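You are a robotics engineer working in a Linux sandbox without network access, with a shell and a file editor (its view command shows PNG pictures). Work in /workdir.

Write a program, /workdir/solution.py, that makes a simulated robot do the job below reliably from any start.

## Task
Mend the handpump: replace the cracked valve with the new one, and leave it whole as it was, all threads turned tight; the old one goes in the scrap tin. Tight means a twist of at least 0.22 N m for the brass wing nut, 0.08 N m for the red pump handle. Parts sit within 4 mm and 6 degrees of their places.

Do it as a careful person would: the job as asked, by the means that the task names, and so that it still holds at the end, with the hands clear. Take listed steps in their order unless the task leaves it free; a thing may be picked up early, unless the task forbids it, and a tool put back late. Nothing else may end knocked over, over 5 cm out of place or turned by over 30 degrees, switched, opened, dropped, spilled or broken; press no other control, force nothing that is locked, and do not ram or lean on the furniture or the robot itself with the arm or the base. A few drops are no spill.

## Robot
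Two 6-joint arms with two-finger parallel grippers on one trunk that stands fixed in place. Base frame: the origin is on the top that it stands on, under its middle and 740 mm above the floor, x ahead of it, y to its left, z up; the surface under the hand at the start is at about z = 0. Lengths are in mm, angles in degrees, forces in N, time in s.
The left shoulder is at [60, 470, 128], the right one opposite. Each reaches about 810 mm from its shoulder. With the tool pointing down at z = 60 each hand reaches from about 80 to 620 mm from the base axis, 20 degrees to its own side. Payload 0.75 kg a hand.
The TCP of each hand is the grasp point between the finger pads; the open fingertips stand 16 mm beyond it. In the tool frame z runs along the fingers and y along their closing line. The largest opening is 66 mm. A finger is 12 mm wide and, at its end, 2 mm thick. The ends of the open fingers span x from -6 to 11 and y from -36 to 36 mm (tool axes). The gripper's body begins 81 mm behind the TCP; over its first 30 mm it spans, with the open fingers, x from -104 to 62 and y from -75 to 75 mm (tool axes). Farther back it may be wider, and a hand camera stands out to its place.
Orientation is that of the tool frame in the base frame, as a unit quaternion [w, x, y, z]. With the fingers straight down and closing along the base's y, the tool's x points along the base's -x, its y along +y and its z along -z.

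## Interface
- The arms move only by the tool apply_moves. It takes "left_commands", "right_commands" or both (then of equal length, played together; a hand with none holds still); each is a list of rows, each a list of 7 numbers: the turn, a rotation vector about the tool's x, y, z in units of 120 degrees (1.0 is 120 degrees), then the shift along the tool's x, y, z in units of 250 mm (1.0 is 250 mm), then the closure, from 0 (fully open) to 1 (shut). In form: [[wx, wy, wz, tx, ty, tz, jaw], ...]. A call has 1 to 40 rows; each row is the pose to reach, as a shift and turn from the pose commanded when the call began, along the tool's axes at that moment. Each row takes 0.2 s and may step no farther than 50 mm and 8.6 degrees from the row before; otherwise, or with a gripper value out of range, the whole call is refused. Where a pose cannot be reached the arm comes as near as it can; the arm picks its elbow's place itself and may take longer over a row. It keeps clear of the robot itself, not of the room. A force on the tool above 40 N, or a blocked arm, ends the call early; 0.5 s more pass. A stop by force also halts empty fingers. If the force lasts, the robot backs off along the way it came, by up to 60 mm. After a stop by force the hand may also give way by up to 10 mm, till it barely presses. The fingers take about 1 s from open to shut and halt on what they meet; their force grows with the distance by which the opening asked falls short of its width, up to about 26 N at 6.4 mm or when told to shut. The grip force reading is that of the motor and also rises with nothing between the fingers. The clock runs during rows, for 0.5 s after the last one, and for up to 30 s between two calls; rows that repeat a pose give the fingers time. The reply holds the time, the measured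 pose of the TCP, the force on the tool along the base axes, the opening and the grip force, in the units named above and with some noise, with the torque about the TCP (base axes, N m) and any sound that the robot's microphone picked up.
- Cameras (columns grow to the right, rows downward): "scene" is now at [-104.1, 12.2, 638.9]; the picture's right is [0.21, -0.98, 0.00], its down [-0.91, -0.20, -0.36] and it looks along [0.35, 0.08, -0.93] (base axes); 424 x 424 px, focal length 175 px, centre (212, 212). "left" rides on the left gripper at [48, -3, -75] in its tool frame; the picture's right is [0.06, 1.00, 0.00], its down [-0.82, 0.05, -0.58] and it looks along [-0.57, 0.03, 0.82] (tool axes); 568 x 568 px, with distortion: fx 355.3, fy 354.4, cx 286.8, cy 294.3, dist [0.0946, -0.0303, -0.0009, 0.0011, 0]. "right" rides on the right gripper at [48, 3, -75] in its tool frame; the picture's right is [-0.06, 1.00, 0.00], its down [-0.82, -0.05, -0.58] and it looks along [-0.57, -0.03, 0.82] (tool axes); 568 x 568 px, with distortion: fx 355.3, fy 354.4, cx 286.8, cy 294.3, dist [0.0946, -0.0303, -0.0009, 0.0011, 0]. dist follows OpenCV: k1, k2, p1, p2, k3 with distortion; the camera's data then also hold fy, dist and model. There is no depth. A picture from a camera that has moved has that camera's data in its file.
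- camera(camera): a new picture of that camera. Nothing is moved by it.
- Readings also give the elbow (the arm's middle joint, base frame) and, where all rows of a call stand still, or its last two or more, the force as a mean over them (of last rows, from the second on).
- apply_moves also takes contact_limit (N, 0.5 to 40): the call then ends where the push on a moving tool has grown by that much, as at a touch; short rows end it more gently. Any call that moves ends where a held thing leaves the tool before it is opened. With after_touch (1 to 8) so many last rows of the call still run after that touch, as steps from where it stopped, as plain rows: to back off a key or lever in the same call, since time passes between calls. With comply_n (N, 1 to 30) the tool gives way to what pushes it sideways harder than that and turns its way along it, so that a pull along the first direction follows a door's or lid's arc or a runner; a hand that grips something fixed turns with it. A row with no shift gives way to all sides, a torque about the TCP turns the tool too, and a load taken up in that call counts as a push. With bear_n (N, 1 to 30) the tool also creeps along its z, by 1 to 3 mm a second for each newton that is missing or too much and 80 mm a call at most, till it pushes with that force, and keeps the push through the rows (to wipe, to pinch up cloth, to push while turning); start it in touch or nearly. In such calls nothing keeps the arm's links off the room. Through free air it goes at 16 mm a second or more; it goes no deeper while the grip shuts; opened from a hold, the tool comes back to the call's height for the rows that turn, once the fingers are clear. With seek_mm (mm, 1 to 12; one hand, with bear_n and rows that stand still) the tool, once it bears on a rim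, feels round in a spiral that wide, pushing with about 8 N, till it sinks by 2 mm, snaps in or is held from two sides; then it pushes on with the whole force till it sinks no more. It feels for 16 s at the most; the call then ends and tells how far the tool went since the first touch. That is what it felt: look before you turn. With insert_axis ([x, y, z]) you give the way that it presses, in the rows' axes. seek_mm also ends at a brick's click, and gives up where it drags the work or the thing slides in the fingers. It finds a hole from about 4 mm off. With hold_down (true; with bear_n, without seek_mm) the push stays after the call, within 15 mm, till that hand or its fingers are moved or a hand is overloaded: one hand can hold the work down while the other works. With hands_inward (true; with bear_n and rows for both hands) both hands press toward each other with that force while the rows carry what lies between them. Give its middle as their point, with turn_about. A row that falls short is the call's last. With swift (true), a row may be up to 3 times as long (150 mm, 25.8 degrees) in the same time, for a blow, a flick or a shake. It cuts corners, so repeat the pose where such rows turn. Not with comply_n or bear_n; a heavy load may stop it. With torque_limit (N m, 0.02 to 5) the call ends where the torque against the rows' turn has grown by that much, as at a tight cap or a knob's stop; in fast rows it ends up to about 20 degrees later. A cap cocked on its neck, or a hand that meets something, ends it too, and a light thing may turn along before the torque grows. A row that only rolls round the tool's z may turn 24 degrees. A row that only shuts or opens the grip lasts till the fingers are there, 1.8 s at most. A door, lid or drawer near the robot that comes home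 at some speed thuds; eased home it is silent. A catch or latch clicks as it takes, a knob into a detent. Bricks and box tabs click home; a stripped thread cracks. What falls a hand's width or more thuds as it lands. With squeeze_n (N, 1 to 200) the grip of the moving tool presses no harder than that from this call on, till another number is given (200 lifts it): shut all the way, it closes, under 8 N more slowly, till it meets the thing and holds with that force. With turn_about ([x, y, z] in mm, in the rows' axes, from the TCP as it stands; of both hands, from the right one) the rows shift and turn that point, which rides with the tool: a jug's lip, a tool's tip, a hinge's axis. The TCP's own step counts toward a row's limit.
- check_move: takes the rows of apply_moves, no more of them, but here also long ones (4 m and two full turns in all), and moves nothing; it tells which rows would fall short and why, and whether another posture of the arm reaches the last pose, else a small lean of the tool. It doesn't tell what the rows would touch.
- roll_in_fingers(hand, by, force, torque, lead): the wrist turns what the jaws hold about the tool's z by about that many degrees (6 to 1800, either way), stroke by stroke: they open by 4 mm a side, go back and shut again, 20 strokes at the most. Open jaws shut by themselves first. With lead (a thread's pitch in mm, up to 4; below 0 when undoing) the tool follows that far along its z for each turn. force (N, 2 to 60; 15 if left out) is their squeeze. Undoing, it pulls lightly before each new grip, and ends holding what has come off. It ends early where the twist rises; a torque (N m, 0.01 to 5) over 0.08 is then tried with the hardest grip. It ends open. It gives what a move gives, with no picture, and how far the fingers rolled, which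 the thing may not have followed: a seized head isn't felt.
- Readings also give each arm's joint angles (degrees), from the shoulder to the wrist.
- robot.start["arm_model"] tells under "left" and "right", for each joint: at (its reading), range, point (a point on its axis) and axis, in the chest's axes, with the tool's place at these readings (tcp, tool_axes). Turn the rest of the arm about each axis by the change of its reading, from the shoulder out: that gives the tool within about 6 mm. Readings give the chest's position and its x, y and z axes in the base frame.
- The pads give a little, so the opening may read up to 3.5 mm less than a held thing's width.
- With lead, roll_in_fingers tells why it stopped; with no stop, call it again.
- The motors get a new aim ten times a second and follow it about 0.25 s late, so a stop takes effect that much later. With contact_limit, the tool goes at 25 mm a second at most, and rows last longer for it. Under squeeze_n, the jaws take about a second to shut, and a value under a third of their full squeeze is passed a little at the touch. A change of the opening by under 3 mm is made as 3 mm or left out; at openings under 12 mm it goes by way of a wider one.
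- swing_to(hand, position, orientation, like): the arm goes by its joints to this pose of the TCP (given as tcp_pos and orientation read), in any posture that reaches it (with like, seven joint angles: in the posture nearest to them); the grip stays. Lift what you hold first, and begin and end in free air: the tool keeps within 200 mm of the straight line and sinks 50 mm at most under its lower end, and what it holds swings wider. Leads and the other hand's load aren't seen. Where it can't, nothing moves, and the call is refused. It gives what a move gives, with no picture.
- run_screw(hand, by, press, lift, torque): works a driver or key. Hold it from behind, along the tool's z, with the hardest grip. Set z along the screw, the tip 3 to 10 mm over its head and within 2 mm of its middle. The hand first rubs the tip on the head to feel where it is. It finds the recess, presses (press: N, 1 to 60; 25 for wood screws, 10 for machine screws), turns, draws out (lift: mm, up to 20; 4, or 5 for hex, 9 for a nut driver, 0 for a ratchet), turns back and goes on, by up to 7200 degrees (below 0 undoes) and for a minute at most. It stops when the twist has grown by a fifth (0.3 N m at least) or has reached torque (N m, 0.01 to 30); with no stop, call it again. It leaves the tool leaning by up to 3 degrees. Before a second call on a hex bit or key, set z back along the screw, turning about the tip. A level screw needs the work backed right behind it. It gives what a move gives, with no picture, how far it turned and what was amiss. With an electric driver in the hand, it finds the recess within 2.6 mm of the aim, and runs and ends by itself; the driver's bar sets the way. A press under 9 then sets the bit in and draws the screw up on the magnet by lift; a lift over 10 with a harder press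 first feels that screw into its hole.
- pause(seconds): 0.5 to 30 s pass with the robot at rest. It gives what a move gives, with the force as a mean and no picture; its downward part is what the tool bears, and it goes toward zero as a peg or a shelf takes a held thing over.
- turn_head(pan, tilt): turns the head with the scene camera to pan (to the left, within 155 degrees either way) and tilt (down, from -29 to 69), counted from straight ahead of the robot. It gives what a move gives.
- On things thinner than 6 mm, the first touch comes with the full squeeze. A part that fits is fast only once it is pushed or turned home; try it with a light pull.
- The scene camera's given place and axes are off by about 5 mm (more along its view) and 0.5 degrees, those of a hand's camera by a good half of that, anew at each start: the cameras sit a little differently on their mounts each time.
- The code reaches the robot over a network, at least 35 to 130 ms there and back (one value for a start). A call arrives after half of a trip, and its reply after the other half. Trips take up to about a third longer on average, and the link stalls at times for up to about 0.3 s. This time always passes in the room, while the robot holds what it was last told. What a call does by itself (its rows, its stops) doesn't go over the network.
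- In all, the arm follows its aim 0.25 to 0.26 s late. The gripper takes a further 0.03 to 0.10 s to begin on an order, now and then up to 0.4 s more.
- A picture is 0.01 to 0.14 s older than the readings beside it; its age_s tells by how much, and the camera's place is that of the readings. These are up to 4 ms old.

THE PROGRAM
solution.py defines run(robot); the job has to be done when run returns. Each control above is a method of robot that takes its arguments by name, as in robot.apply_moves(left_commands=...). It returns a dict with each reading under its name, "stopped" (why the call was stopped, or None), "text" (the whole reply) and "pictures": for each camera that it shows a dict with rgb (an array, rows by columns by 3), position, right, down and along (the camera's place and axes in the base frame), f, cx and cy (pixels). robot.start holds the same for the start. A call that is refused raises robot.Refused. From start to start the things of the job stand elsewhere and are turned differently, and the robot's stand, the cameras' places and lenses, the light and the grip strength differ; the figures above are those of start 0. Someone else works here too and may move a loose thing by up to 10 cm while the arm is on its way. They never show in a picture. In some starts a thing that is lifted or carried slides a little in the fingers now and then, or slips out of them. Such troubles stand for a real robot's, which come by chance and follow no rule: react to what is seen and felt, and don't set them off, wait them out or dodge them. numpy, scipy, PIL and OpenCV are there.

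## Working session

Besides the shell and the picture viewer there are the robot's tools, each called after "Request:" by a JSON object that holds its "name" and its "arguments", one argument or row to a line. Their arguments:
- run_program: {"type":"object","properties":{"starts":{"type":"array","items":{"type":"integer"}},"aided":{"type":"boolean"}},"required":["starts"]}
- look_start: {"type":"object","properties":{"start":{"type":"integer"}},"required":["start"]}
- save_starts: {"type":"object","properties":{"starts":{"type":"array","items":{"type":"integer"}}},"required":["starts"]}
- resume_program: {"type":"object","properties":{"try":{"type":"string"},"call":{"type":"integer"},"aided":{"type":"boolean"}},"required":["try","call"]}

Start 0 reads:
t: 0.0
left_tcp_pos: [264.5, 325.6, 354.9]
left_orientation: [-0.007, 0.001, 1.0, 0.004]
left_force: [-0.2, 0.0, 0.3]
left_torque: [0.02, 0.02, 0.01]
left_grip_width: 66.1
left_gripper_force: 0.0
left_joint angles: [35.2, -15.1, 0.0, 81.2, 0.1, 114.8, 35.1]
left_elbow: [43.0, 481.8, 433.0]
right_tcp_pos: [300.3, -470.0, 324.7]
right_orientation: [-0.008, -0.002, 1.0, 0.001]
right_force: [-0.2, 0.8, 0.5]
right_torque: [0.0, 0.0, 0.01]
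right_grip_width: 66.1
right_gripper_force: 0.0
right_joint angles: [0.0, -19.0, 0.0, 91.0, 0.0, 109.0, -0.3]
right_elbow: [18.0, -470.0, 431.0]
chest position: [-0.0, 0.2, 128.1]
chest axes: [[1.0, 0.0, 0.0], [0.0, 1.0, 0.0], [0.0, 0.0, 1.0]]
head pan, tilt: [12.3, 68.8]
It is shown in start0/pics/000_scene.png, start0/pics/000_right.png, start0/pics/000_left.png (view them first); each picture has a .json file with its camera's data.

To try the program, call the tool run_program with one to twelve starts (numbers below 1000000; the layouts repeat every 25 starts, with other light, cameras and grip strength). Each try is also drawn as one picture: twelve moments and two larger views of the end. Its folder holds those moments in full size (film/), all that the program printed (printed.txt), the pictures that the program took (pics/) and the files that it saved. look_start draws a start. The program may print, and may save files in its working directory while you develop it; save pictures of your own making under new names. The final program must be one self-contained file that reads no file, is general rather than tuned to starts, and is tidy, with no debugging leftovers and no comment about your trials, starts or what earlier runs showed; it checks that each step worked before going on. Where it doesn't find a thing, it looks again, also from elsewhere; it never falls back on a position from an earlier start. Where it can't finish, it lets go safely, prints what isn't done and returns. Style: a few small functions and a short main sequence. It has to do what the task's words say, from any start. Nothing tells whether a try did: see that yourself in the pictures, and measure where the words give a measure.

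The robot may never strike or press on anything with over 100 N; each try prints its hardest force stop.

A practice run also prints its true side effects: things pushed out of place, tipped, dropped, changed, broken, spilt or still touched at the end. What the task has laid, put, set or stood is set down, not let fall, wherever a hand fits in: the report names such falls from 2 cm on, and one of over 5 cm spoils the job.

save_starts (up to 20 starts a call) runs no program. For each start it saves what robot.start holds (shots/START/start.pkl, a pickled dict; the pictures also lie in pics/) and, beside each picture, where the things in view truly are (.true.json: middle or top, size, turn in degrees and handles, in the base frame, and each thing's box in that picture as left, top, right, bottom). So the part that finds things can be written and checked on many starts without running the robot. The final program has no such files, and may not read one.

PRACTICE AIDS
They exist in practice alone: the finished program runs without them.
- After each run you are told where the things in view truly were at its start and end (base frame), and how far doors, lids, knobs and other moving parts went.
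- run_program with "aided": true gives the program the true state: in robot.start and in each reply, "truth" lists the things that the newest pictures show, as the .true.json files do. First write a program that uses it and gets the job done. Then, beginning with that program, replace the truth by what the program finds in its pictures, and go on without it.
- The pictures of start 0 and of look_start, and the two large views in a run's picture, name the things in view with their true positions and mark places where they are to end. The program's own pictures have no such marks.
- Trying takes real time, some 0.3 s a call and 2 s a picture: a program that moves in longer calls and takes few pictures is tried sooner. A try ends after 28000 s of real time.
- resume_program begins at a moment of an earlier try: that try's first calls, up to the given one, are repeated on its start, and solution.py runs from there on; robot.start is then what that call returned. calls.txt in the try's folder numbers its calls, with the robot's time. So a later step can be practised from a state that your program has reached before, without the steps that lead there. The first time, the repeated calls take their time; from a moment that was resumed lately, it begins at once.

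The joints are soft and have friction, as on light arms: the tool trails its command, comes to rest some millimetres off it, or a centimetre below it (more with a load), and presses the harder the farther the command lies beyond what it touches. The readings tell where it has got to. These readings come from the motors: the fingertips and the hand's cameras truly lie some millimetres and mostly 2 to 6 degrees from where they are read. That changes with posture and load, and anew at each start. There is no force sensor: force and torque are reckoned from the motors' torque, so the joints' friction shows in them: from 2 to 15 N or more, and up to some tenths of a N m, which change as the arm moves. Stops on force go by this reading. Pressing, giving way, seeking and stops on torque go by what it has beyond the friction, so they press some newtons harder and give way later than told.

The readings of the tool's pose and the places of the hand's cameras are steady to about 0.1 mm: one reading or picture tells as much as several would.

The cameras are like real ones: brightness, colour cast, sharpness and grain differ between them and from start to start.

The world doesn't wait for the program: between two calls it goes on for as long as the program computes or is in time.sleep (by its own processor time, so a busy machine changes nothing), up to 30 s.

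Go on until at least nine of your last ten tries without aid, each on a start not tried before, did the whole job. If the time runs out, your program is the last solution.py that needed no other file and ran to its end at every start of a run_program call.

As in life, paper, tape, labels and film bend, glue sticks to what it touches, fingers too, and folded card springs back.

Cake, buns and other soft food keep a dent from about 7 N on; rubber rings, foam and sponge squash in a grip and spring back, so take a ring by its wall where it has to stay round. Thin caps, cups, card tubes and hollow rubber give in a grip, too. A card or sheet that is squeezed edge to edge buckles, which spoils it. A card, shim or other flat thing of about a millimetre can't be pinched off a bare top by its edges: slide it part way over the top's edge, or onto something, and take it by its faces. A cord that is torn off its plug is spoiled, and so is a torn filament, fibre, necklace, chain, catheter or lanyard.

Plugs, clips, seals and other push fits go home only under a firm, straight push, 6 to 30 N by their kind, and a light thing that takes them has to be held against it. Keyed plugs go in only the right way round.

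```bash
cd /workdir; ls -laR . | head -50; cat start0/pics/*.json; nproc; free -g; python3 -V; pip list 2>/dev/null
```

```text
.:
total 16
drwxr-xr-x  4 agent agent 4096 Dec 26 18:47 .
drwxr-xr-x 22 root  root  4096 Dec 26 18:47 ..
drwxr-xr-x  2 agent agent 4096 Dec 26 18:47 pics
drwxr-xr-x  3 agent agent 4096 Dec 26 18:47 start0

./pics:
total 8
drwxr-xr-x 2 agent agent 4096 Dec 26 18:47 .
drwxr-xr-x 4 agent agent 4096 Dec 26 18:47 ..

./start0:
total 12
drwxr-xr-x 3 agent agent 4096 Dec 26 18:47 .
drwxr-xr-x 4 agent agent 4096 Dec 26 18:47 ..
drwxr-xr-x 2 agent agent 4096 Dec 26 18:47 pics

./start0/pics:
total 1000
drwxr-xr-x 2 agent agent   4096 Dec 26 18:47 .
drwxr-xr-x 3 agent agent   4096 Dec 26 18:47 ..
-rw-r--r-- 1 agent agent    274 Jan  1  1970 000_left.json
-rw-r--r-- 1 agent agent 373438 Jan  1  1970 000_left.png
-rw-r--r-- 1 agent agent    275 Jan  1  1970 000_right.json
-rw-r--r-- 1 agent agent 353212 Jan  1  1970 000_right.png
-rw-r--r-- 1 agent agent    193 Jan  1  1970 000_scene.json
-rw-r--r-- 1 agent agent 268496 Jan  1  1970 000_scene.png
{"position": [217.7, 322.9, 430.8], "right": [-0.0575, 0.9984, 0.0086], "down": [0.8238, 0.0426, 0.5652], "along": [0.5639, 0.0397, -0.8249], "f": 355.3, "cx": 286.8, "cy": 294.3, "fy": 354.4, "dist": [0.0946, -0.0303, -0.0009, 0.0011, 0], "model": "radial", "age_s": 0.033}{"position": [254.8, -466.9, 399.8], "right": [0.0561, 0.9984, -0.0005], "down": [0.8249, -0.046, 0.5634], "along": [0.5625, -0.032, -0.8262], "f": 355.3, "cx": 286.8, "cy": 294.3, "fy": 354.4, "dist": [0.0946, -0.0303, -0.0009, 0.0011, 0], "model": "radial", "age_s": 0.024}{"position": [-104.1, 12.2, 638.9], "right": [0.2126, -0.9771, 0.0], "down": [-0.9107, -0.1981, -0.3624], "along": [0.3541, 0.077, -0.932], "f": 174.8, "cx": 212.0, "cy": 212.0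, "age_s": 0.044}2
               total        used        free      shared  buff/cache   available
Mem:               3           0           3           0           0           3
Swap:              0           0           0
Python 3.13.15
```

View /workdir/start0/pics/000_scene.png

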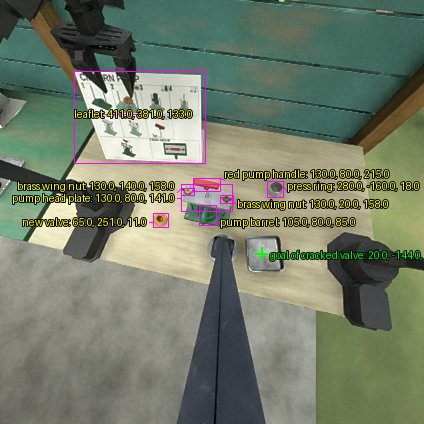

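View /workdir/start0/pics/000_right.png

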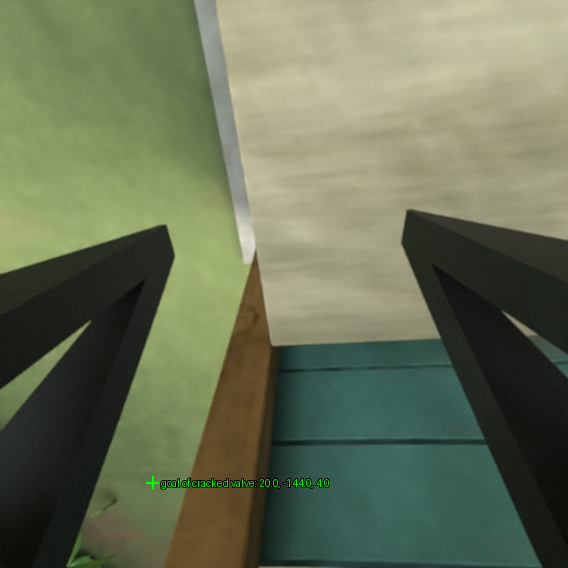

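View /workdir/start0/pics/000_left.png

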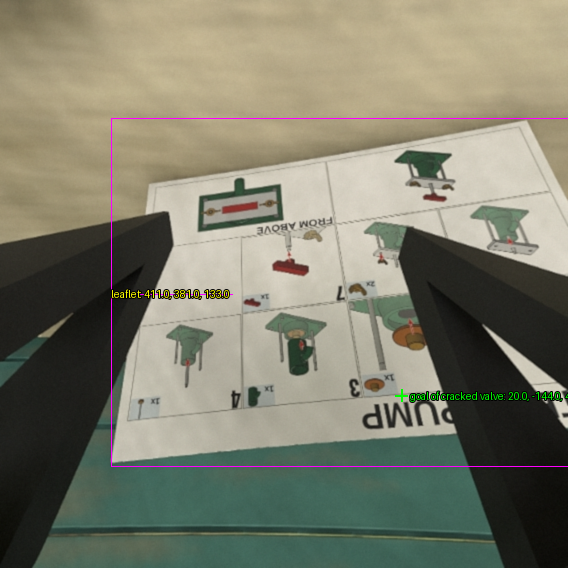

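Request:
{"name": "save_starts", "arguments": {
  "starts": [0,1,2,3,4,5,6,7,8,9,10,11,12,13,14,15,16,17,18,19]
}}

```text
shots/0: start.pkl, pics/000_scene.true.json, pics/000_right.true.json, pics/000_left.true.json
shots/1: start.pkl, pics/000_scene.true.json, pics/000_right.true.json, pics/000_left.true.json
shots/2: start.pkl, pics/000_scene.true.json, pics/000_right.true.json, pics/000_left.true.json
shots/3: start.pkl, pics/000_scene.true.json, pics/000_right.true.json, pics/000_left.true.json
shots/4: start.pkl, pics/000_scene.true.json, pics/000_right.true.json, pics/000_left.true.json
shots/5: start.pkl, pics/000_scene.true.json, pics/000_right.true.json, pics/000_left.true.json
shots/6: start.pkl, pics/000_scene.true.json, pics/000_right.true.json, pics/000_left.true.json
shots/7: start.pkl, pics/000_scene.true.json, pics/000_right.true.json, pics/000_left.true.json
shots/8: start.pkl, pics/000_scene.true.json, pics/000_right.true.json, pics/000_left.true.json
shots/9: start.pkl, pics/000_scene.true.json, pics/000_right.true.json, pics/000_left.true.json
shots/10: start.pkl, pics/000_scene.true.json, pics/000_right.true.json, pics/000_left.true.json
shots/11: start.pkl, pics/000_scene.true.json, pics/000_right.true.json, pics/000_left.true.json
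shots/12: start.pkl, pics/000_scene.true.json, pics/000_right.true.json, pics/000_left.true.json
shots/13: start.pkl, pics/000_scene.true.json, pics/000_right.true.json, pics/000_left.true.json
shots/14: start.pkl, pics/000_scene.true.json, pics/000_right.true.json, pics/000_left.true.json
shots/15: start.pkl, pics/000_scene.true.json, pics/000_right.true.json, pics/000_left.true.json
shots/16: start.pkl, pics/000_scene.true.json, pics/000_right.true.json, pics/000_left.true.json
shots/17: start.pkl, pics/000_scene.true.json, pics/000_right.true.json, pics/000_left.true.json
shots/18: start.pkl, pics/000_scene.true.json, pics/000_right.true.json, pics/000_left.true.json
shots/19: start.pkl, pics/000_scene.true.json, pics/000_right.true.json, pics/000_left.true.json
```

Request:
{"name": "look_start", "arguments": {
  "start": 1
}}

```text
t: 0.0
left_tcp_pos: [284.9, 307.1, 353.9]
left_orientation: [-0.008, 0.001, 1.0, 0.006]
left_force: [-0.5, -0.2, 0.2]
left_torque: [0.01, 0.0, -0.03]
left_grip_width: 66.0
left_gripper_force: 0.1
left_joint angles: [35.9, -10.0, 0.0, 76.4, 0.0, 114.7, 35.7]
left_elbow: [65.0, 466.0, 433.9]
right_tcp_pos: [300.3, -470.2, 323.8]
right_orientation: [-0.008, 0.003, 1.0, 0.0]
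right_force: [0.6, 0.3, 0.1]
right_torque: [0.02, 0.0, -0.02]
right_grip_width: 66.0
right_gripper_force: 0.1
right_joint angles: [0.0, -19.1, 0.0, 91.1, 0.0, 109.0, 0.2]
right_elbow: [18.0, -470.1, 430.9]
chest position: [-0.2, -0.2, 127.9]
chest axes: [[1.0, 0.0, 0.0], [0.0, 1.0, 0.0], [0.0, 0.0, 1.0]]
head pan, tilt: [-2.6, 68.8]
pictures: runs/002_start1/pics/000_scene.png, runs/002_start1/pics/000_right.png, runs/002_start1/pics/000_left.png
```

```bash
cd /workdir; cat shots/0/pics/000_scene.true.json; echo; cat shots/0/pics/000_left.true.json; echo; python3 -c "
import pickle
d=pickle.load(open('shots/0/start.pkl','rb'))
for k,v in d.items():
    if k=='pictures':
        for c,p in v.items(): print(c,{kk:(vv if kk!='rgb' else vv.shape) for kk,vv in p.items()})
    else: print(k,repr(v))
"; python3 -c "
import numpy,scipy,cv2,PIL;print(numpy.__version__,scipy.__version__,cv2.__version__,PIL.__version__)"; python3 -c "import matplotlib"; which gcc g++ cc
```

```text
{"time_s": 0.0, "things": [{"name": "new valve", "centre": [65.0, 251.0, 11.0], "size": [56.0, 56.0, 21.0], "yaw": -73.0, "tilt": 0, "foot_top_z": [0.0, 21.0], "box": [153, 213, 168, 227]}, {"name": "pump barrel", "centre": [105.0, 80.0, 85.0], "size": [58.0, 107.0, 100.0], "yaw": -90.0, "tilt": 0, "foot_top_z": [35.0, 135.0], "box": [199, 205, 216, 225]}, {"name": "pump head plate", "centre": [130.0, 80.0, 141.0], "size": [150.0, 58.0, 12.0], "yaw": -90.0, "tilt": 0, "foot_top_z": [135.0, 147.0], "box": [181, 184, 232, 211]}, {"name": "brass wing nut", "centre": [130.0, 140.0, 158.0], "size": [40.0, 18.0, 23.0], "yaw": -90.0, "tilt": 0, "foot_top_z": [147.0, 170.0], "box": [181, 188, 194, 195]}, {"name": "brass wing nut", "centre": [130.0, 20.0, 158.0], "size": [40.0, 18.0, 23.0], "yaw": -90.0, "tilt":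 0, "foot_top_z": [147.0, 170.0], "box": [220, 195, 233, 203]}, {"name": "red pump handle", "centre": [130.0, 80.0, 215.0], "size": [72.0, 18.0, 27.0], "yaw": -90.0, "tilt": 0, "foot_top_z": [201.0, 228.0], "box": [193, 178, 220, 191]}, {"name": "cis scrap", "top": [20.0, -144.0, 4.0], "size": [114.0, 114.0], "yaw": -77.0}, {"name": "leaflet", "centre": [411.0, 381.0, 133.0], "size": [420.0, 193.0, 265.0], "yaw": -81.0, "tilt": 0, "foot_top_z": [0.0, 265.0], "box": [74, 71, 205, 163]}, {"name": "press ring", "centre": [280.0, -160.0, 18.0], "size": [51.0, 51.0, 36.0], "yaw": -98.0, "tilt": 0, "foot_top_z": [0.0, 36.0], "box": [267, 181, 283, 197]}]}
{"time_s": 0.0, "things": [{"name": "new valve", "centre": [65.0, 251.0, 11.0], "size": [56.0, 56.0, 21.0], "yaw": -73.0, "tilt": 0, "foot_top_z": [0.0, 21.0]}, {"name": "pump barrel", "centre": [105.0, 80.0, 85.0], "size": [58.0, 107.0, 100.0], "yaw": -90.0, "tilt": 0, "foot_top_z": [35.0, 135.0]}, {"name": "pump head plate", "centre": [130.0, 80.0, 141.0], "size": [150.0, 58.0, 12.0], "yaw": -90.0, "tilt": 0, "foot_top_z": [135.0, 147.0]}, {"name": "brass wing nut", "centre": [130.0, 140.0, 158.0], "size": [40.0, 18.0, 23.0], "yaw": -90.0, "tilt": 0, "foot_top_z": [147.0, 170.0]}, {"name": "brass wing nut", "centre": [130.0, 20.0, 158.0], "size": [40.0, 18.0, 23.0], "yaw": -90.0, "tilt": 0, "foot_top_z": [147.0, 170.0]}, {"name": "red pump handle", "centre": [130.0, 80.0, 215.0], "size": [72.0, 18.0, 27.0], "yaw": -90.0, "tilt": 0, "foot_top_z": [201.0, 228.0]}, {"name": "cis scrap", "top": [20.0, -144.0, 4.0], "size": [114.0, 114.0], "yaw": -77.0}, {"name": "leaflet", "centre": [411.0, 381.0, 133.0], "size": [420.0, 193.0, 265.0], "yaw": -81.0, "tilt": 0, "foot_top_z": [0.0, 265.0], "box": [111, 118, 586, 466]}, {"name": "press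 ring", "centre": [280.0, -160.0, 18.0], "size": [51.0, 51.0, 36.0], "yaw": -98.0, "tilt": 0, "foot_top_z": [0.0, 36.0]}]}
stopped None
text 't: 0.0\nleft_tcp_pos: [264.5, 325.6, 354.9]\nleft_orientation: [-0.007, 0.001, 1.0, 0.004]\nleft_force: [-0.2, 0.0, 0.3]\nleft_torque: [0.02, 0.02, 0.01]\nleft_grip_width: 66.1\nleft_gripper_force: 0.0\nleft_joint angles: [35.2, -15.1, 0.0, 81.2, 0.1, 114.8, 35.1]\nleft_elbow: [43.0, 481.8, 433.0]\nright_tcp_pos: [300.3, -470.0, 324.7]\nright_orientation: [-0.008, -0.002, 1.0, 0.001]\nright_force: [-0.2, 0.8, 0.5]\nright_torque: [0.0, 0.0, 0.01]\nright_grip_width: 66.1\nright_gripper_force: 0.0\nright_joint angles: [0.0, -19.0, 0.0, 91.0, 0.0, 109.0, -0.3]\nright_elbow: [18.0, -470.0, 431.0]\nchest position: [-0.0, 0.2, 128.1]\nchest axes: [[1.0, 0.0, 0.0], [0.0, 1.0, 0.0], [0.0, 0.0, 1.0]]\nhead pan, tilt: [12.3, 68.8]'
t 0.0
left_tcp_pos [264.5, 325.6, 354.9]
left_orientation [-0.007, 0.001, 1.0, 0.004]
left_force [-0.2, 0.0, 0.3]
left_torque [0.02, 0.02, 0.01]
left_grip_width 66.1
left_gripper_force 0.0
left_joint angles [35.2, -15.1, 0.0, 81.2, 0.1, 114.8, 35.1]
left_elbow [43.0, 481.8, 433.0]
right_tcp_pos [300.3, -470.0, 324.7]
right_orientation [-0.008, -0.002, 1.0, 0.001]
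right_force [-0.2, 0.8, 0.5]
right_torque [0.0, 0.0, 0.01]
right_grip_width 66.1
right_gripper_force 0.0
right_joint angles [0.0, -19.0, 0.0, 91.0, 0.0, 109.0, -0.3]
right_elbow [18.0, -470.0, 431.0]
chest position [-0.0, 0.2, 128.1]
chest axes [[1.0, 0.0, 0.0], [0.0, 1.0, 0.0], [0.0, 0.0, 1.0]]
head pan, tilt [12.3, 68.8]
scene {'position': array([-104.1,   12.2,  638.9]), 'right': array([ 0.2126, -0.9771,  0.    ]), 'down': array([-0.9107, -0.1981, -0.3624]), 'along': array([ 0.3541,  0.077 , -0.932 ]), 'f': 174.8, 'cx': 212.0, 'cy': 212.0, 'age_s': 0.044, 'rgb': (424, 424, 3)}
right {'position': array([ 254.8, -466.9,  399.8]), 'right': array([ 5.610e-02,  9.984e-01, -5.000e-04]), 'down': array([ 0.8249, -0.046 ,  0.5634]), 'along': array([ 0.5625, -0.032 , -0.8262]), 'f': 355.3, 'cx': 286.8, 'cy': 294.3, 'fy': 354.4, 'dist': array([ 0.0946, -0.0303, -0.0009,  0.0011,  0.    ]), 'model': 'radial', 'age_s': 0.024, 'rgb': (568, 568, 3)}
left {'position': array([217.7, 322.9, 430.8]), 'right': array([-0.0575,  0.9984,  0.0086]), 'down': array([0.8238, 0.0426, 0.5652]), 'along': array([ 0.5639,  0.0397, -0.8249]), 'f': 355.3, 'cx': 286.8, 'cy': 294.3, 'fy': 354.4, 'dist': array([ 0.0946, -0.0303, -0.0009,  0.0011,  0.    ]), 'model': 'radial', 'age_s': 0.033, 'rgb': (568, 568, 3)}
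arm_model {'left': {'at': [35.19, -15.11, 0.0, 81.23, 0.06, 114.83, 35.08], 'range': [[-175.0, 175.0], [-104.0, 70.0], [0.0, 0.0], [2.0, 178.0], [-175.0, 175.0], [-105.0, 126.0], [-175.0, 175.0]], 'point': [[60.0, 470.0, -48.0], [60.0, 470.0, 0.0], [60.0, 470.0, 0.0], [43.1, 481.9, 305.2], [192.5, 376.6, 386.2], [267.3, 323.9, 426.6], [265.8, 324.8, 321.9]], 'axis': [[0.0, 0.0, -1.0], [0.5762, 0.8173, 0.0], [0.0, 0.0, 0.0], [0.5762, 0.8173, 0.0], [-0.7473, 0.5269, -0.4049], [0.5766, 0.817, -0.0009], [0.0141, -0.0088, 0.9999]], 'slides': [False, False, False, False, False, False, False], 'tcp': [264.5, 325.6, 226.9], 'tool_axes': [[-0.9999, 0.0014, 0.0133], [0.0015, 1.0, 0.0088], [-0.0133, 0.0088, -0.9999]]}, 'right': {'at': [-0.03, -19.04, 0.0, 90.95, 0.05, 108.99, -0.29], 'range': [[-175.0, 175.0], [-104.0, 70.0], [0.0, 0.0], [2.0, 178.0], [-175.0, 175.0], [-105.0, 126.0], [-175.0, 175.0]], 'point': [[60.0, -470.0, -48.0], [60.0, -470.0, 0.0], [60.0, -470.0, 0.0], [18.4, -470.0, 303.0], [208.5, -470.1, 365.1], [303.6, -470.1, 396.2], [301.9, -470.1, 291.5]], 'axis': [[0.0, 0.0, 1.0], [0.0006, 1.0, 0.0], [0.0, 0.0, 0.0], [0.0006, 1.0, 0.0], [0.9506, -0.0006, 0.3105], [0.0003, 1.0, 0.0008], [-0.0157, 0.0008, -0.9999]], 'slides': [False, False, False, False, False, False, False], 'tcp': [300.5, -470.0, 196.5], 'tool_axes': [[-0.9999, -0.004, 0.0149], [-0.004, 1.0, 0.0009], [-0.0149, 0.0008, -0.9999]]}}
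2.3.5 1.16.1 4.12.0 12.3.0Traceback (most recent call last):
  File "<string>", line 1, in <module>
    import matplotlib
ModuleNotFoundError: No module named 'matplotlib'
which: no gcc in (/usr/local/sbin:/usr/local/bin:/usr/sbin:/usr/bin:/sbin:/bin)
which: no g++ in (/usr/local/sbin:/usr/local/bin:/usr/sbin:/usr/bin:/sbin:/bin)
which: no cc in (/usr/local/sbin:/usr/local/bin:/usr/sbin:/usr/bin:/sbin:/bin)
```

View /workdir/runs/002_start1/pics/000_scene.png

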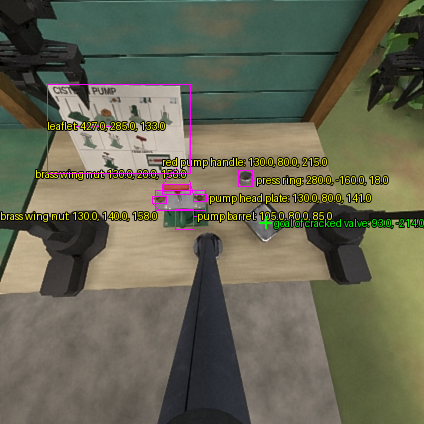

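```bash
cd /workdir; python3 -c "
import json,pickle
for s in range(20):
    d=json.load(open(f'shots/{s}/pics/000_scene.true.json'))
    st=pickle.load(open(f'shots/{s}/start.pkl','rb'))
    print('--',s, st['left_tcp_pos'],st['right_tcp_pos'],st['head pan, tilt'], st['pictures']['scene']['position'], st['pictures']['scene']['f'],st['pictures']['left']['f'], st['chest position'])
    for t in d['things']:
        print('   ',t['name'],t.get('centre',t.get('top')),t['size'],t['yaw'],t.get('tilt'),'box' in t)
"
```

```text
-- 0 [264.5, 325.6, 354.9] [300.3, -470.0, 324.7] [12.3, 68.8] [-104.1   12.2  638.9] 174.8 355.3 [-0.0, 0.2, 128.1]
    new valve [65.0, 251.0, 11.0] [56.0, 56.0, 21.0] -73.0 0 True
    pump barrel [105.0, 80.0, 85.0] [58.0, 107.0, 100.0] -90.0 0 True
    pump head plate [130.0, 80.0, 141.0] [150.0, 58.0, 12.0] -90.0 0 True
    brass wing nut [130.0, 140.0, 158.0] [40.0, 18.0, 23.0] -90.0 0 True
    brass wing nut [130.0, 20.0, 158.0] [40.0, 18.0, 23.0] -90.0 0 True
    red pump handle [130.0, 80.0, 215.0] [72.0, 18.0, 27.0] -90.0 0 True
    cis scrap [20.0, -144.0, 4.0] [114.0, 114.0] -77.0 None False
    leaflet [411.0, 381.0, 133.0] [420.0, 193.0, 265.0] -81.0 0 True
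    press ring [280.0, -160.0, 18.0] [51.0, 51.0, 36.0] -98.0 0 True
-- 1 [284.9, 307.1, 353.9] [300.3, -470.2, 323.8] [-2.6, 68.8] [-102.9   -2.6  638.8] 176.1 355.3 [-0.2, -0.2, 127.9]
    new valve [237.0, 150.0, 11.0] [56.0, 56.0, 21.0] 8.0 0 False
    pump barrel [105.0, 80.0, 85.0] [58.0, 107.0, 100.0] -90.0 0 True
    pump head plate [130.0, 80.0, 141.0] [150.0, 58.0, 12.0] -90.0 0 True
    brass wing nut [130.0, 140.0, 158.0] [40.0, 18.0, 23.0] -90.0 0 True
    brass wing nut [130.0, 20.0, 158.0] [40.0, 18.0, 23.0] -90.0 0 True
    red pump handle [130.0, 80.0, 215.0] [72.0, 18.0, 27.0] -90.0 0 True
    cis scrap [93.0, -214.0, 4.0] [114.0, 114.0] -55.0 None False
    leaflet [427.0, 285.0, 133.0] [420.0, 193.0, 265.0] -93.0 0 True
    press ring [280.0, -160.0, 18.0] [51.0, 51.0, 36.0] -98.0 0 TrueTraceback (most recent call last):
  File "<string>", line 6, in <module>
    print('--',s, st['left_tcp_pos'],st['right_tcp_pos'],st['head pan, tilt'], st['pictures']['scene']['position'], st['pictures']['scene']['f'],st['pictures']['left']['f'], st['chest position'])
                                                         ~~^^^^^^^^^^^^^^^^^^
KeyError: 'head pan, tilt'
```

```bash
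cd /workdir; mkdir -p v; python3 -c "
import pickle,cv2,numpy as np
ims=[]
for s in range(20):
    st=pickle.load(open(f'shots/{s}/start.pkl','rb'))
    im=st['pictures']['scene']['rgb'][40:300,40:380]
    ims.append(im.copy())
    cv2.putText(ims[-1],str(s),(5,20),0,0.7,(255,255,0),2)
g=np.vstack([np.hstack(ims[i*4:i*4+4]) for i in range(5)])
cv2.imwrite('v/all.png',g[:,:,::-1])
st=pickle.load(open('shots/0/start.pkl','rb'))
cv2.imwrite('v/z.png',cv2.resize(st['pictures']['scene']['rgb'][60:290,60:320,::-1],None,fx=5,fy=5,interpolation=cv2.INTER_CUBIC))
"
```

```text
(no output)
```

View /workdir/v/all.png

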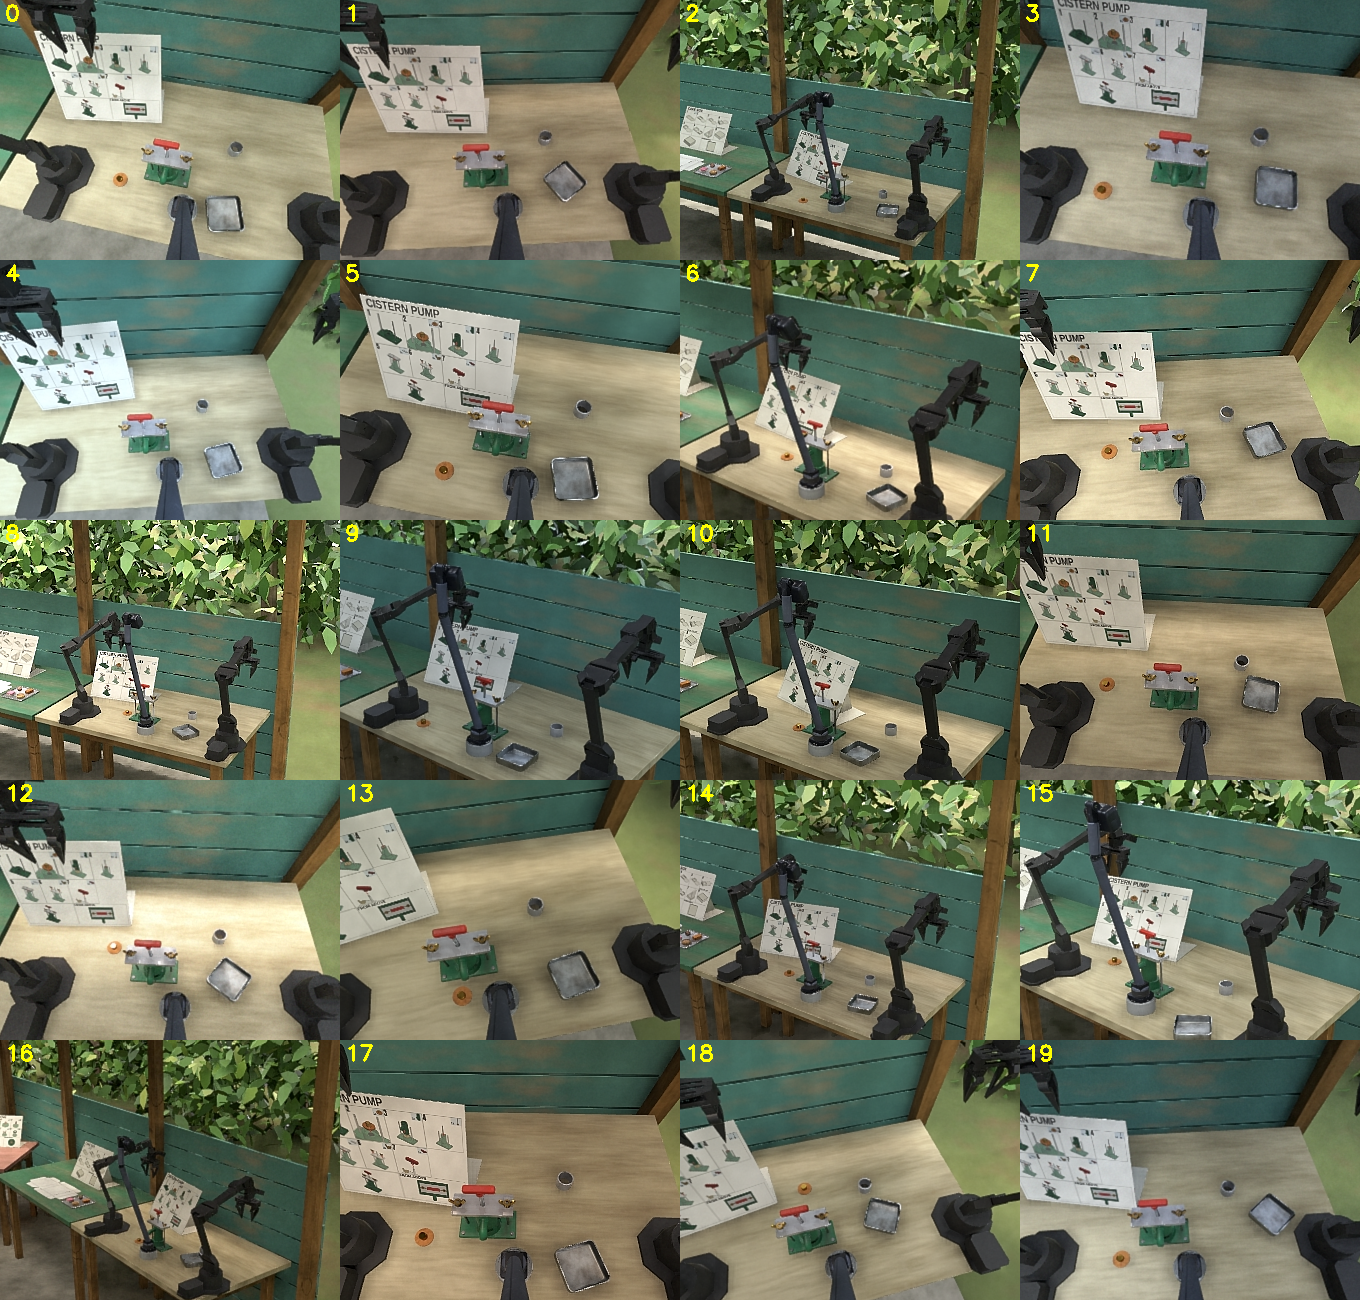

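View /workdir/v/z.png

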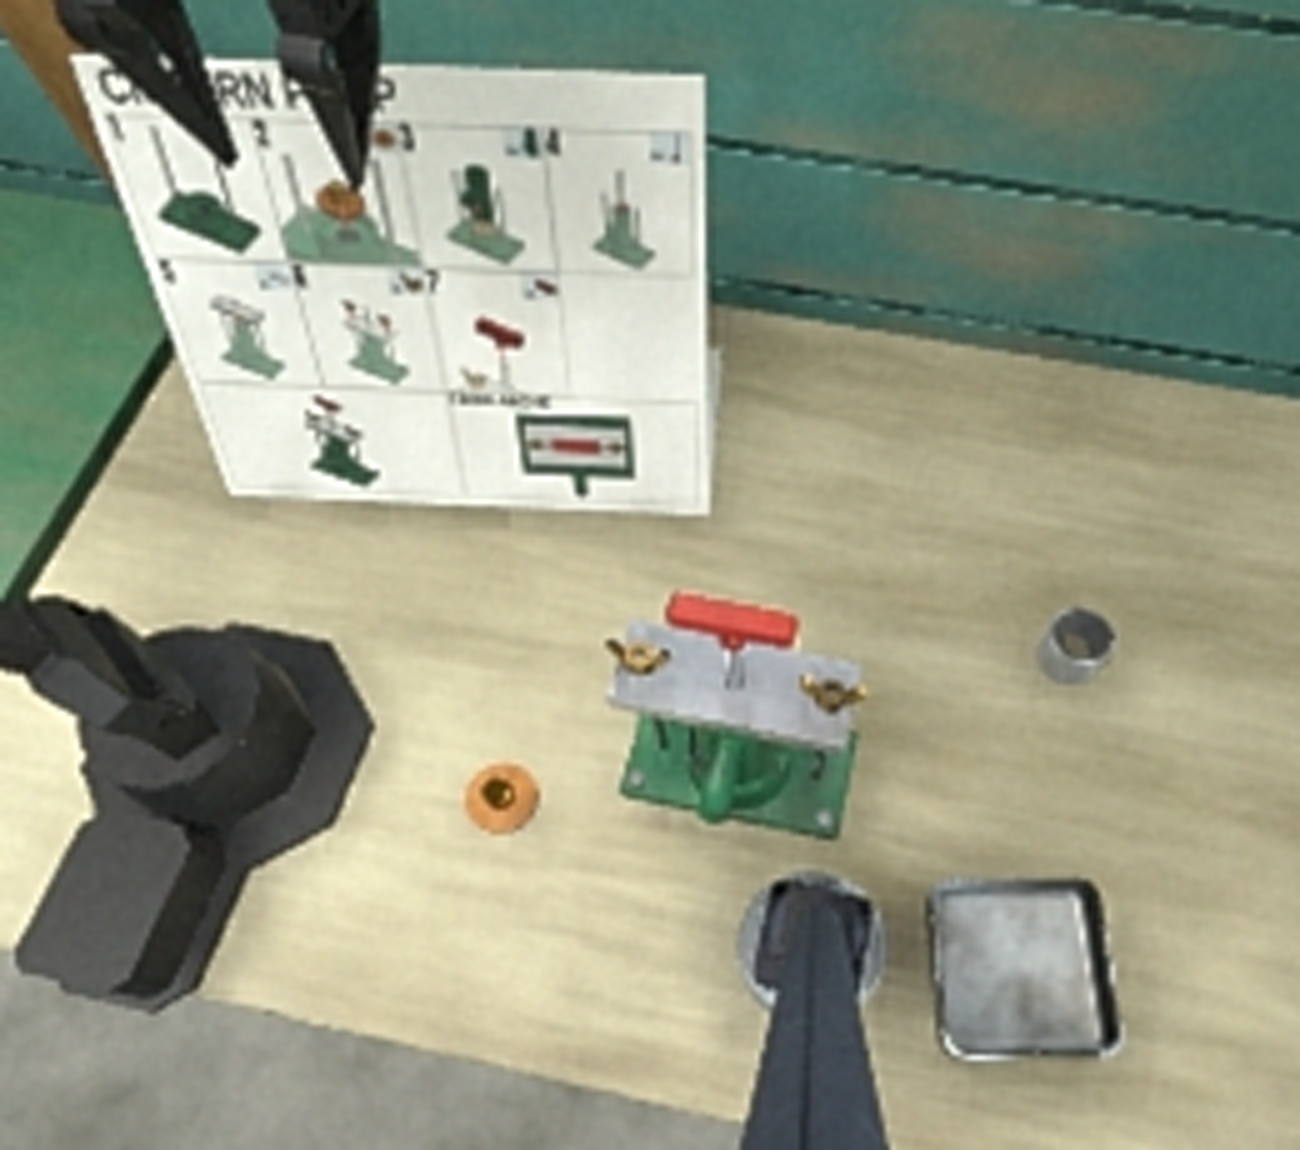

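```bash
cd /workdir; python3 -c "
import json,pickle
for s in range(20):
    d=json.load(open(f'shots/{s}/pics/000_scene.true.json'))
    st=pickle.load(open(f'shots/{s}/start.pkl','rb'))
    print('--',s, st['left_tcp_pos'],st['right_tcp_pos'],st.get('head pan, tilt'), st['pictures']['scene']['position'], st['pictures']['scene']['f'],st['pictures']['scene']['rgb'].shape,st['pictures']['left']['f'], st['chest position'], st['arm_model']['left']['point'][0])
    print('   ', '; '.join(f\"{t['name'].split()[-1]} {[int(x) for x in t.get('centre',t.get('top'))]} {int(t['yaw'])}\" for t in d['things']))
"
```

```text
-- 0 [264.5, 325.6, 354.9] [300.3, -470.0, 324.7] [12.3, 68.8] [-104.1   12.2  638.9] 174.8 (424, 424, 3) 355.3 [-0.0, 0.2, 128.1] [60.0, 470.0, -48.0]
    valve [65, 251, 11] -73; barrel [105, 80, 85] -90; plate [130, 80, 141] -90; nut [130, 140, 158] -90; nut [130, 20, 158] -90; handle [130, 80, 215] -90; scrap [20, -144, 4] -77; leaflet [411, 381, 133] -81; ring [280, -160, 18] -98
-- 1 [284.9, 307.1, 353.9] [300.3, -470.2, 323.8] [-2.6, 68.8] [-102.9   -2.6  638.8] 176.1 (424, 424, 3) 355.3 [-0.2, -0.2, 127.9] [60.0, 470.0, -48.0]
    valve [237, 150, 11] 8; barrel [105, 80, 85] -90; plate [130, 80, 141] -90; nut [130, 140, 158] -90; nut [130, 20, 158] -90; handle [130, 80, 215] -90; scrap [93, -214, 4] -55; leaflet [427, 285, 133] -93; ring [280, -160, 18] -98
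-- 2 [264.6, 325.5, 354.9] [300.3, -470.1, 324.1] None [-2575.3 -1492.7  1478.7] 582.5 (424, 424, 3) 355.3 [0.0, 0.1, 128.0] [60.0, 470.0, -48.0]
    valve [0, 225, 11] -49; barrel [105, 80, 85] -90; plate [130, 80, 141] -90; handle [130, 80, 215] -90; scrap [96, -277, 4] -72; leaflet [341, 326, 133] -103; tin [96, -277, 15] -72; ring [280, -160, 18] -98
-- 3 [261.2, 394.7, 355.1] [300.3, -469.3, 324.3] [8.2, 68.8] [-103.4    8.2  638.9] 214.8 (424, 424, 3) 355.3 [0.0, 0.2, 128.1] [60.0, 470.0, -48.0]
    valve [39, 303, 11] 21; barrel [105, 80, 85] -90; piston [130, 80, 130] -90; plate [130, 80, 141] -90; nut [130, 140, 158] -90; nut [130, 20, 158] -90; handle [130, 80, 215] -90; scrap [113, -212, 4] -92; leaflet [433, 263, 133] -91; ring [280, -160, 18] -98; tin [113, -212, 15] -92
-- 4 [292.8, 300.3, 354.4] [300.3, -469.4, 324.0] [-3.2, 67.2] [-100.8   -3.3  640.5] 160.7 (424, 424, 3) 355.3 [-0.1, 0.1, 127.8] [60.0, 470.0, -48.0]
    valve [234, 86, 11] -13; barrel [105, 80, 85] -90; plate [130, 80, 141] -90; nut [130, 140, 158] -90; nut [130, 20, 158] -90; handle [130, 80, 215] -90; scrap [32, -209, 4] -79; leaflet [424, 366, 133] -84; ring [280, -160, 18] -98
-- 5 [302.9, 442.4, 354.5] [300.3, -470.5, 324.0] [10.2, 67.1] [-101.5   10.5  640.5] 215.0 (424, 424, 3) 355.3 [-0.1, -0.1, 128.0] [60.0, 470.0, -48.0]
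    valve [7, 229, 11] -55; barrel [105, 80, 85] -90; piston [130, 80, 130] -90; plate [130, 80, 141] -90; nut [130, 140, 158] -90; nut [130, 20, 158] -90; handle [130, 80, 215] -90; scrap [49, -147, 4] -77; leaflet [302, 281, 133] -92; ring [280, -160, 18] -98
-- 6 [282.9, 309.6, 354.3] [300.4, -469.5, 324.0] None [-1450.8 -1220.4  1207.3] 582.5 (424, 424, 3) 355.3 [0.1, -0.1, 128.0] [60.0, 470.0, -48.0]
    valve [155, 259, 11] -171; barrel [105, 80, 85] -90; piston [130, 80, 130] -90; plate [130, 80, 141] -90; nut [130, 20, 158] -90; handle [130, 80, 215] -90; scrap [120, -265, 4] -107; leaflet [384, 381, 133] -96; tin [120, -265, 15] -107; ring [280, -160, 18] -98
-- 7 [270.1, 321.0, 354.4] [300.1, -469.8, 324.0] [-4.3, 63.2] [-95.7  -4.9 644.8] 187.7 (424, 424, 3) 355.3 [0.1, 0.0, 128.2] [60.0, 470.0, -48.0]
    valve [161, 278, 11] 22; barrel [105, 80, 85] -90; piston [130, 80, 130] -90; plate [130, 80, 141] -90; nut [130, 140, 158] -90; nut [130, 20, 158] -90; handle [130, 80, 215] -90; scrap [164, -279, 4] -77; leaflet [393, 299, 133] -94; tin [164, -279, 15] -77; ring [280, -160, 18] -98
-- 8 [248.4, 338.0, 378.3] [300.2, -469.6, 324.1] None [-2573.  -1476.6  1495.4] 582.5 (424, 424, 3) 355.3 [0.1, 0.1, 128.0] [60.0, 470.0, -48.0]
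    valve [161, 218, 11] -44; barrel [105, 80, 85] -90; plate [130, 80, 141] -90; handle [130, 80, 215] -90; scrap [69, -219, 4] -121; leaflet [403, 373, 133] -83; ring [280, -160, 18] -98
-- 9 [258.3, 330.0, 355.0] [300.5, -469.4, 324.4] None [-1424.9 -1227.8  1143.6] 582.5 (424, 424, 3) 355.3 [0.0, -0.1, 128.1] [60.0, 470.0, -48.0]
    valve [16, 310, 11] -88; barrel [105, 80, 85] -90; piston [130, 80, 130] -90; plate [130, 80, 141] -90; nut [130, 20, 158] -90; handle [130, 80, 215] -90; scrap [29, -156, 4] -88; leaflet [436, 411, 133] -80; ring [280, -160, 18] -98
-- 10 [281.3, 311.2, 354.4] [300.1, -470.0, 324.1] None [-1616.2 -1241.9  1169.6] 582.5 (424, 424, 3) 355.3 [-0.1, -0.1, 128.1] [60.0, 470.0, -48.0]
    valve [102, 193, 11] 76; barrel [105, 80, 85] -90; plate [130, 80, 141] -90; nut [130, 20, 158] -90; handle [130, 80, 215] -90; scrap [45, -156, 4] -98; leaflet [337, 254, 133] -104; ring [280, -160, 18] -98
-- 11 [252.7, 375.0, 377.1] [300.0, -470.2, 324.0] [3.7, 68.8] [-103.     3.7  638.9] 189.4 (424, 424, 3) 355.3 [-0.2, 0.1, 127.9] [60.0, 470.0, -48.0]
    valve [163, 338, 11] -173; barrel [105, 80, 85] -90; plate [130, 80, 141] -90; nut [130, 140, 158] -90; nut [130, 20, 158] -90; handle [130, 80, 215] -90; scrap [156, -226, 4] -101; leaflet [420, 417, 133] -92; tin [156, -226, 15] -101; ring [280, -160, 18] -98
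-- 12 [274.9, 316.2, 354.7] [300.1, -470.0, 324.2] [3.6, 64.9] [-97.7   3.9 642.9] 185.3 (424, 424, 3) 355.3 [0.2, 0.1, 128.2] [60.0, 470.0, -48.0]
    valve [217, 246, 11] 177; barrel [105, 80, 85] -90; plate [130, 80, 141] -90; nut [130, 140, 158] -90; nut [130, 20, 158] -90; handle [130, 80, 215] -90; scrap [110, -185, 4] -127; leaflet [403, 410, 133] -87; ring [280, -160, 18] -98
-- 13 [278.6, 377.1, 381.4] [300.4, -469.8, 324.1] [-10.1, 68.8] [-103.7  -10.   638.9] 218.2 (424, 424, 3) 355.3 [0.1, -0.2, 127.9] [60.0, 470.0, -48.0]
    valve [35, 109, 11] 136; barrel [105, 80, 85] -90; piston [130, 80, 130] -90; plate [130, 80, 141] -90; nut [130, 140, 158] -90; nut [130, 20, 158] -90; handle [130, 80, 215] -90; scrap [35, -218, 4] -80; leaflet [378, 382, 133] -79; ring [280, -160, 18] -98
-- 14 [303.5, 360.7, 354.4] [300.2, -469.9, 323.9] None [-1900.9 -1541.2  1450.7] 582.5 (424, 424, 3) 355.3 [0.0, -0.0, 127.9] [60.0, 470.0, -48.0]
    valve [123, 239, 11] 120; barrel [105, 80, 85] -90; plate [130, 80, 141] -90; handle [130, 80, 215] -90; scrap [70, -256, 4] -78; leaflet [374, 365, 133] -74; ring [280, -160, 18] -98; tin [70, -256, 15] -78
-- 15 [284.5, 394.2, 354.8] [300.2, -469.5, 324.3] None [-1254.6 -1235.7  1012. ] 582.5 (424, 424, 3) 355.3 [0.0, 0.0, 128.1] [60.0, 470.0, -48.0]
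    valve [205, 338, 11] -48; barrel [105, 80, 85] -90; piston [130, 80, 130] -90; plate [130, 80, 141] -90; nut [130, 140, 158] -90; nut [130, 20, 158] -90; handle [130, 80, 215] -90; scrap [-6, -234, 4] -54; leaflet [411, 370, 133] -79; ring [280, -160, 18] -98
-- 16 [256.8, 331.2, 355.0] [300.4, -470.0, 324.0] None [-1707.6 -2450.8  1489. ] 582.5 (424, 424, 3) 355.3 [0.0, 0.2, 127.9] [60.0, 470.0, -48.0]
    valve [72, 197, 11] 92; barrel [105, 80, 85] -90; plate [130, 80, 141] -90; handle [130, 80, 215] -90; scrap [152, -214, 4] -112; leaflet [446, 307, 133] -97; tin [152, -214, 15] -112
-- 17 [270.0, 354.4, 354.9] [300.2, -469.9, 324.3] [1.4, 67.0] [-100.4    1.5  640.7] 219.1 (424, 424, 3) 355.3 [0.0, -0.1, 128.1] [60.0, 470.0, -48.0]
    valve [85, 270, 11] 32; barrel [105, 80, 85] -90; piston [130, 80, 130] -90; plate [130, 80, 141] -90; nut [130, 140, 158] -90; nut [130, 20, 158] -90; handle [130, 80, 215] -90; scrap [9, -186, 4] -72; leaflet [304, 339, 133] -98; ring [280, -160, 18] -98
-- 18 [281.3, 215.9, 353.7] [300.3, -469.8, 324.5] [-14.3, 65.0] [-99.8 -15.3 642.8] 187.8 (424, 424, 3) 355.3 [-0.0, -0.1, 128.1] [60.0, 470.0, -48.0]
    valve [339, 75, 11] 175; barrel [105, 80, 85] -90; piston [130, 80, 130] -90; plate [130, 80, 141] -90; nut [130, 140, 158] -90; nut [130, 20, 158] -90; handle [130, 80, 215] -90; scrap [141, -187, 4] -119; leaflet [363, 408, 133] -81; ring [280, -160, 18] -98
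-- 19 [320.4, 309.7, 354.1] [300.1, -469.5, 324.0] [-3.8, 65.1] [-98.1  -4.2 642.6] 196.2 (424, 424, 3) 355.3 [-0.0, -0.1, 127.9] [60.0, 470.0, -48.0]
    valve [47, 222, 11] 118; barrel [105, 80, 85] -90; piston [130, 80, 130] -90; plate [130, 80, 141] -90; nut [130, 140, 158] -90; nut [130, 20, 158] -90; handle [130, 80, 215] -90; scrap [166, -299, 4] -51; leaflet [352, 369, 133] -100; tin [166, -299, 15] -51; ring [280, -160, 18] -98
```

Request:
{"name": "save_starts", "arguments": {
  "starts": [20,21,22,23,24,25,26,27]
}}

```text
shots/20: start.pkl, pics/000_scene.true.json, pics/000_right.true.json, pics/000_left.true.json
shots/21: start.pkl, pics/000_scene.true.json, pics/000_right.true.json, pics/000_left.true.json
shots/22: start.pkl, pics/000_scene.true.json, pics/000_right.true.json, pics/000_left.true.json
shots/23: start.pkl, pics/000_scene.true.json, pics/000_right.true.json, pics/000_left.true.json
shots/24: start.pkl, pics/000_scene.true.json, pics/000_right.true.json, pics/000_left.true.json
shots/25: start.pkl, pics/000_scene.true.json, pics/000_right.true.json, pics/000_left.true.json
shots/26: start.pkl, pics/000_scene.true.json, pics/000_right.true.json, pics/000_left.true.json
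shots/27: start.pkl, pics/000_scene.true.json, pics/000_right.true.json, pics/000_left.true.json
```

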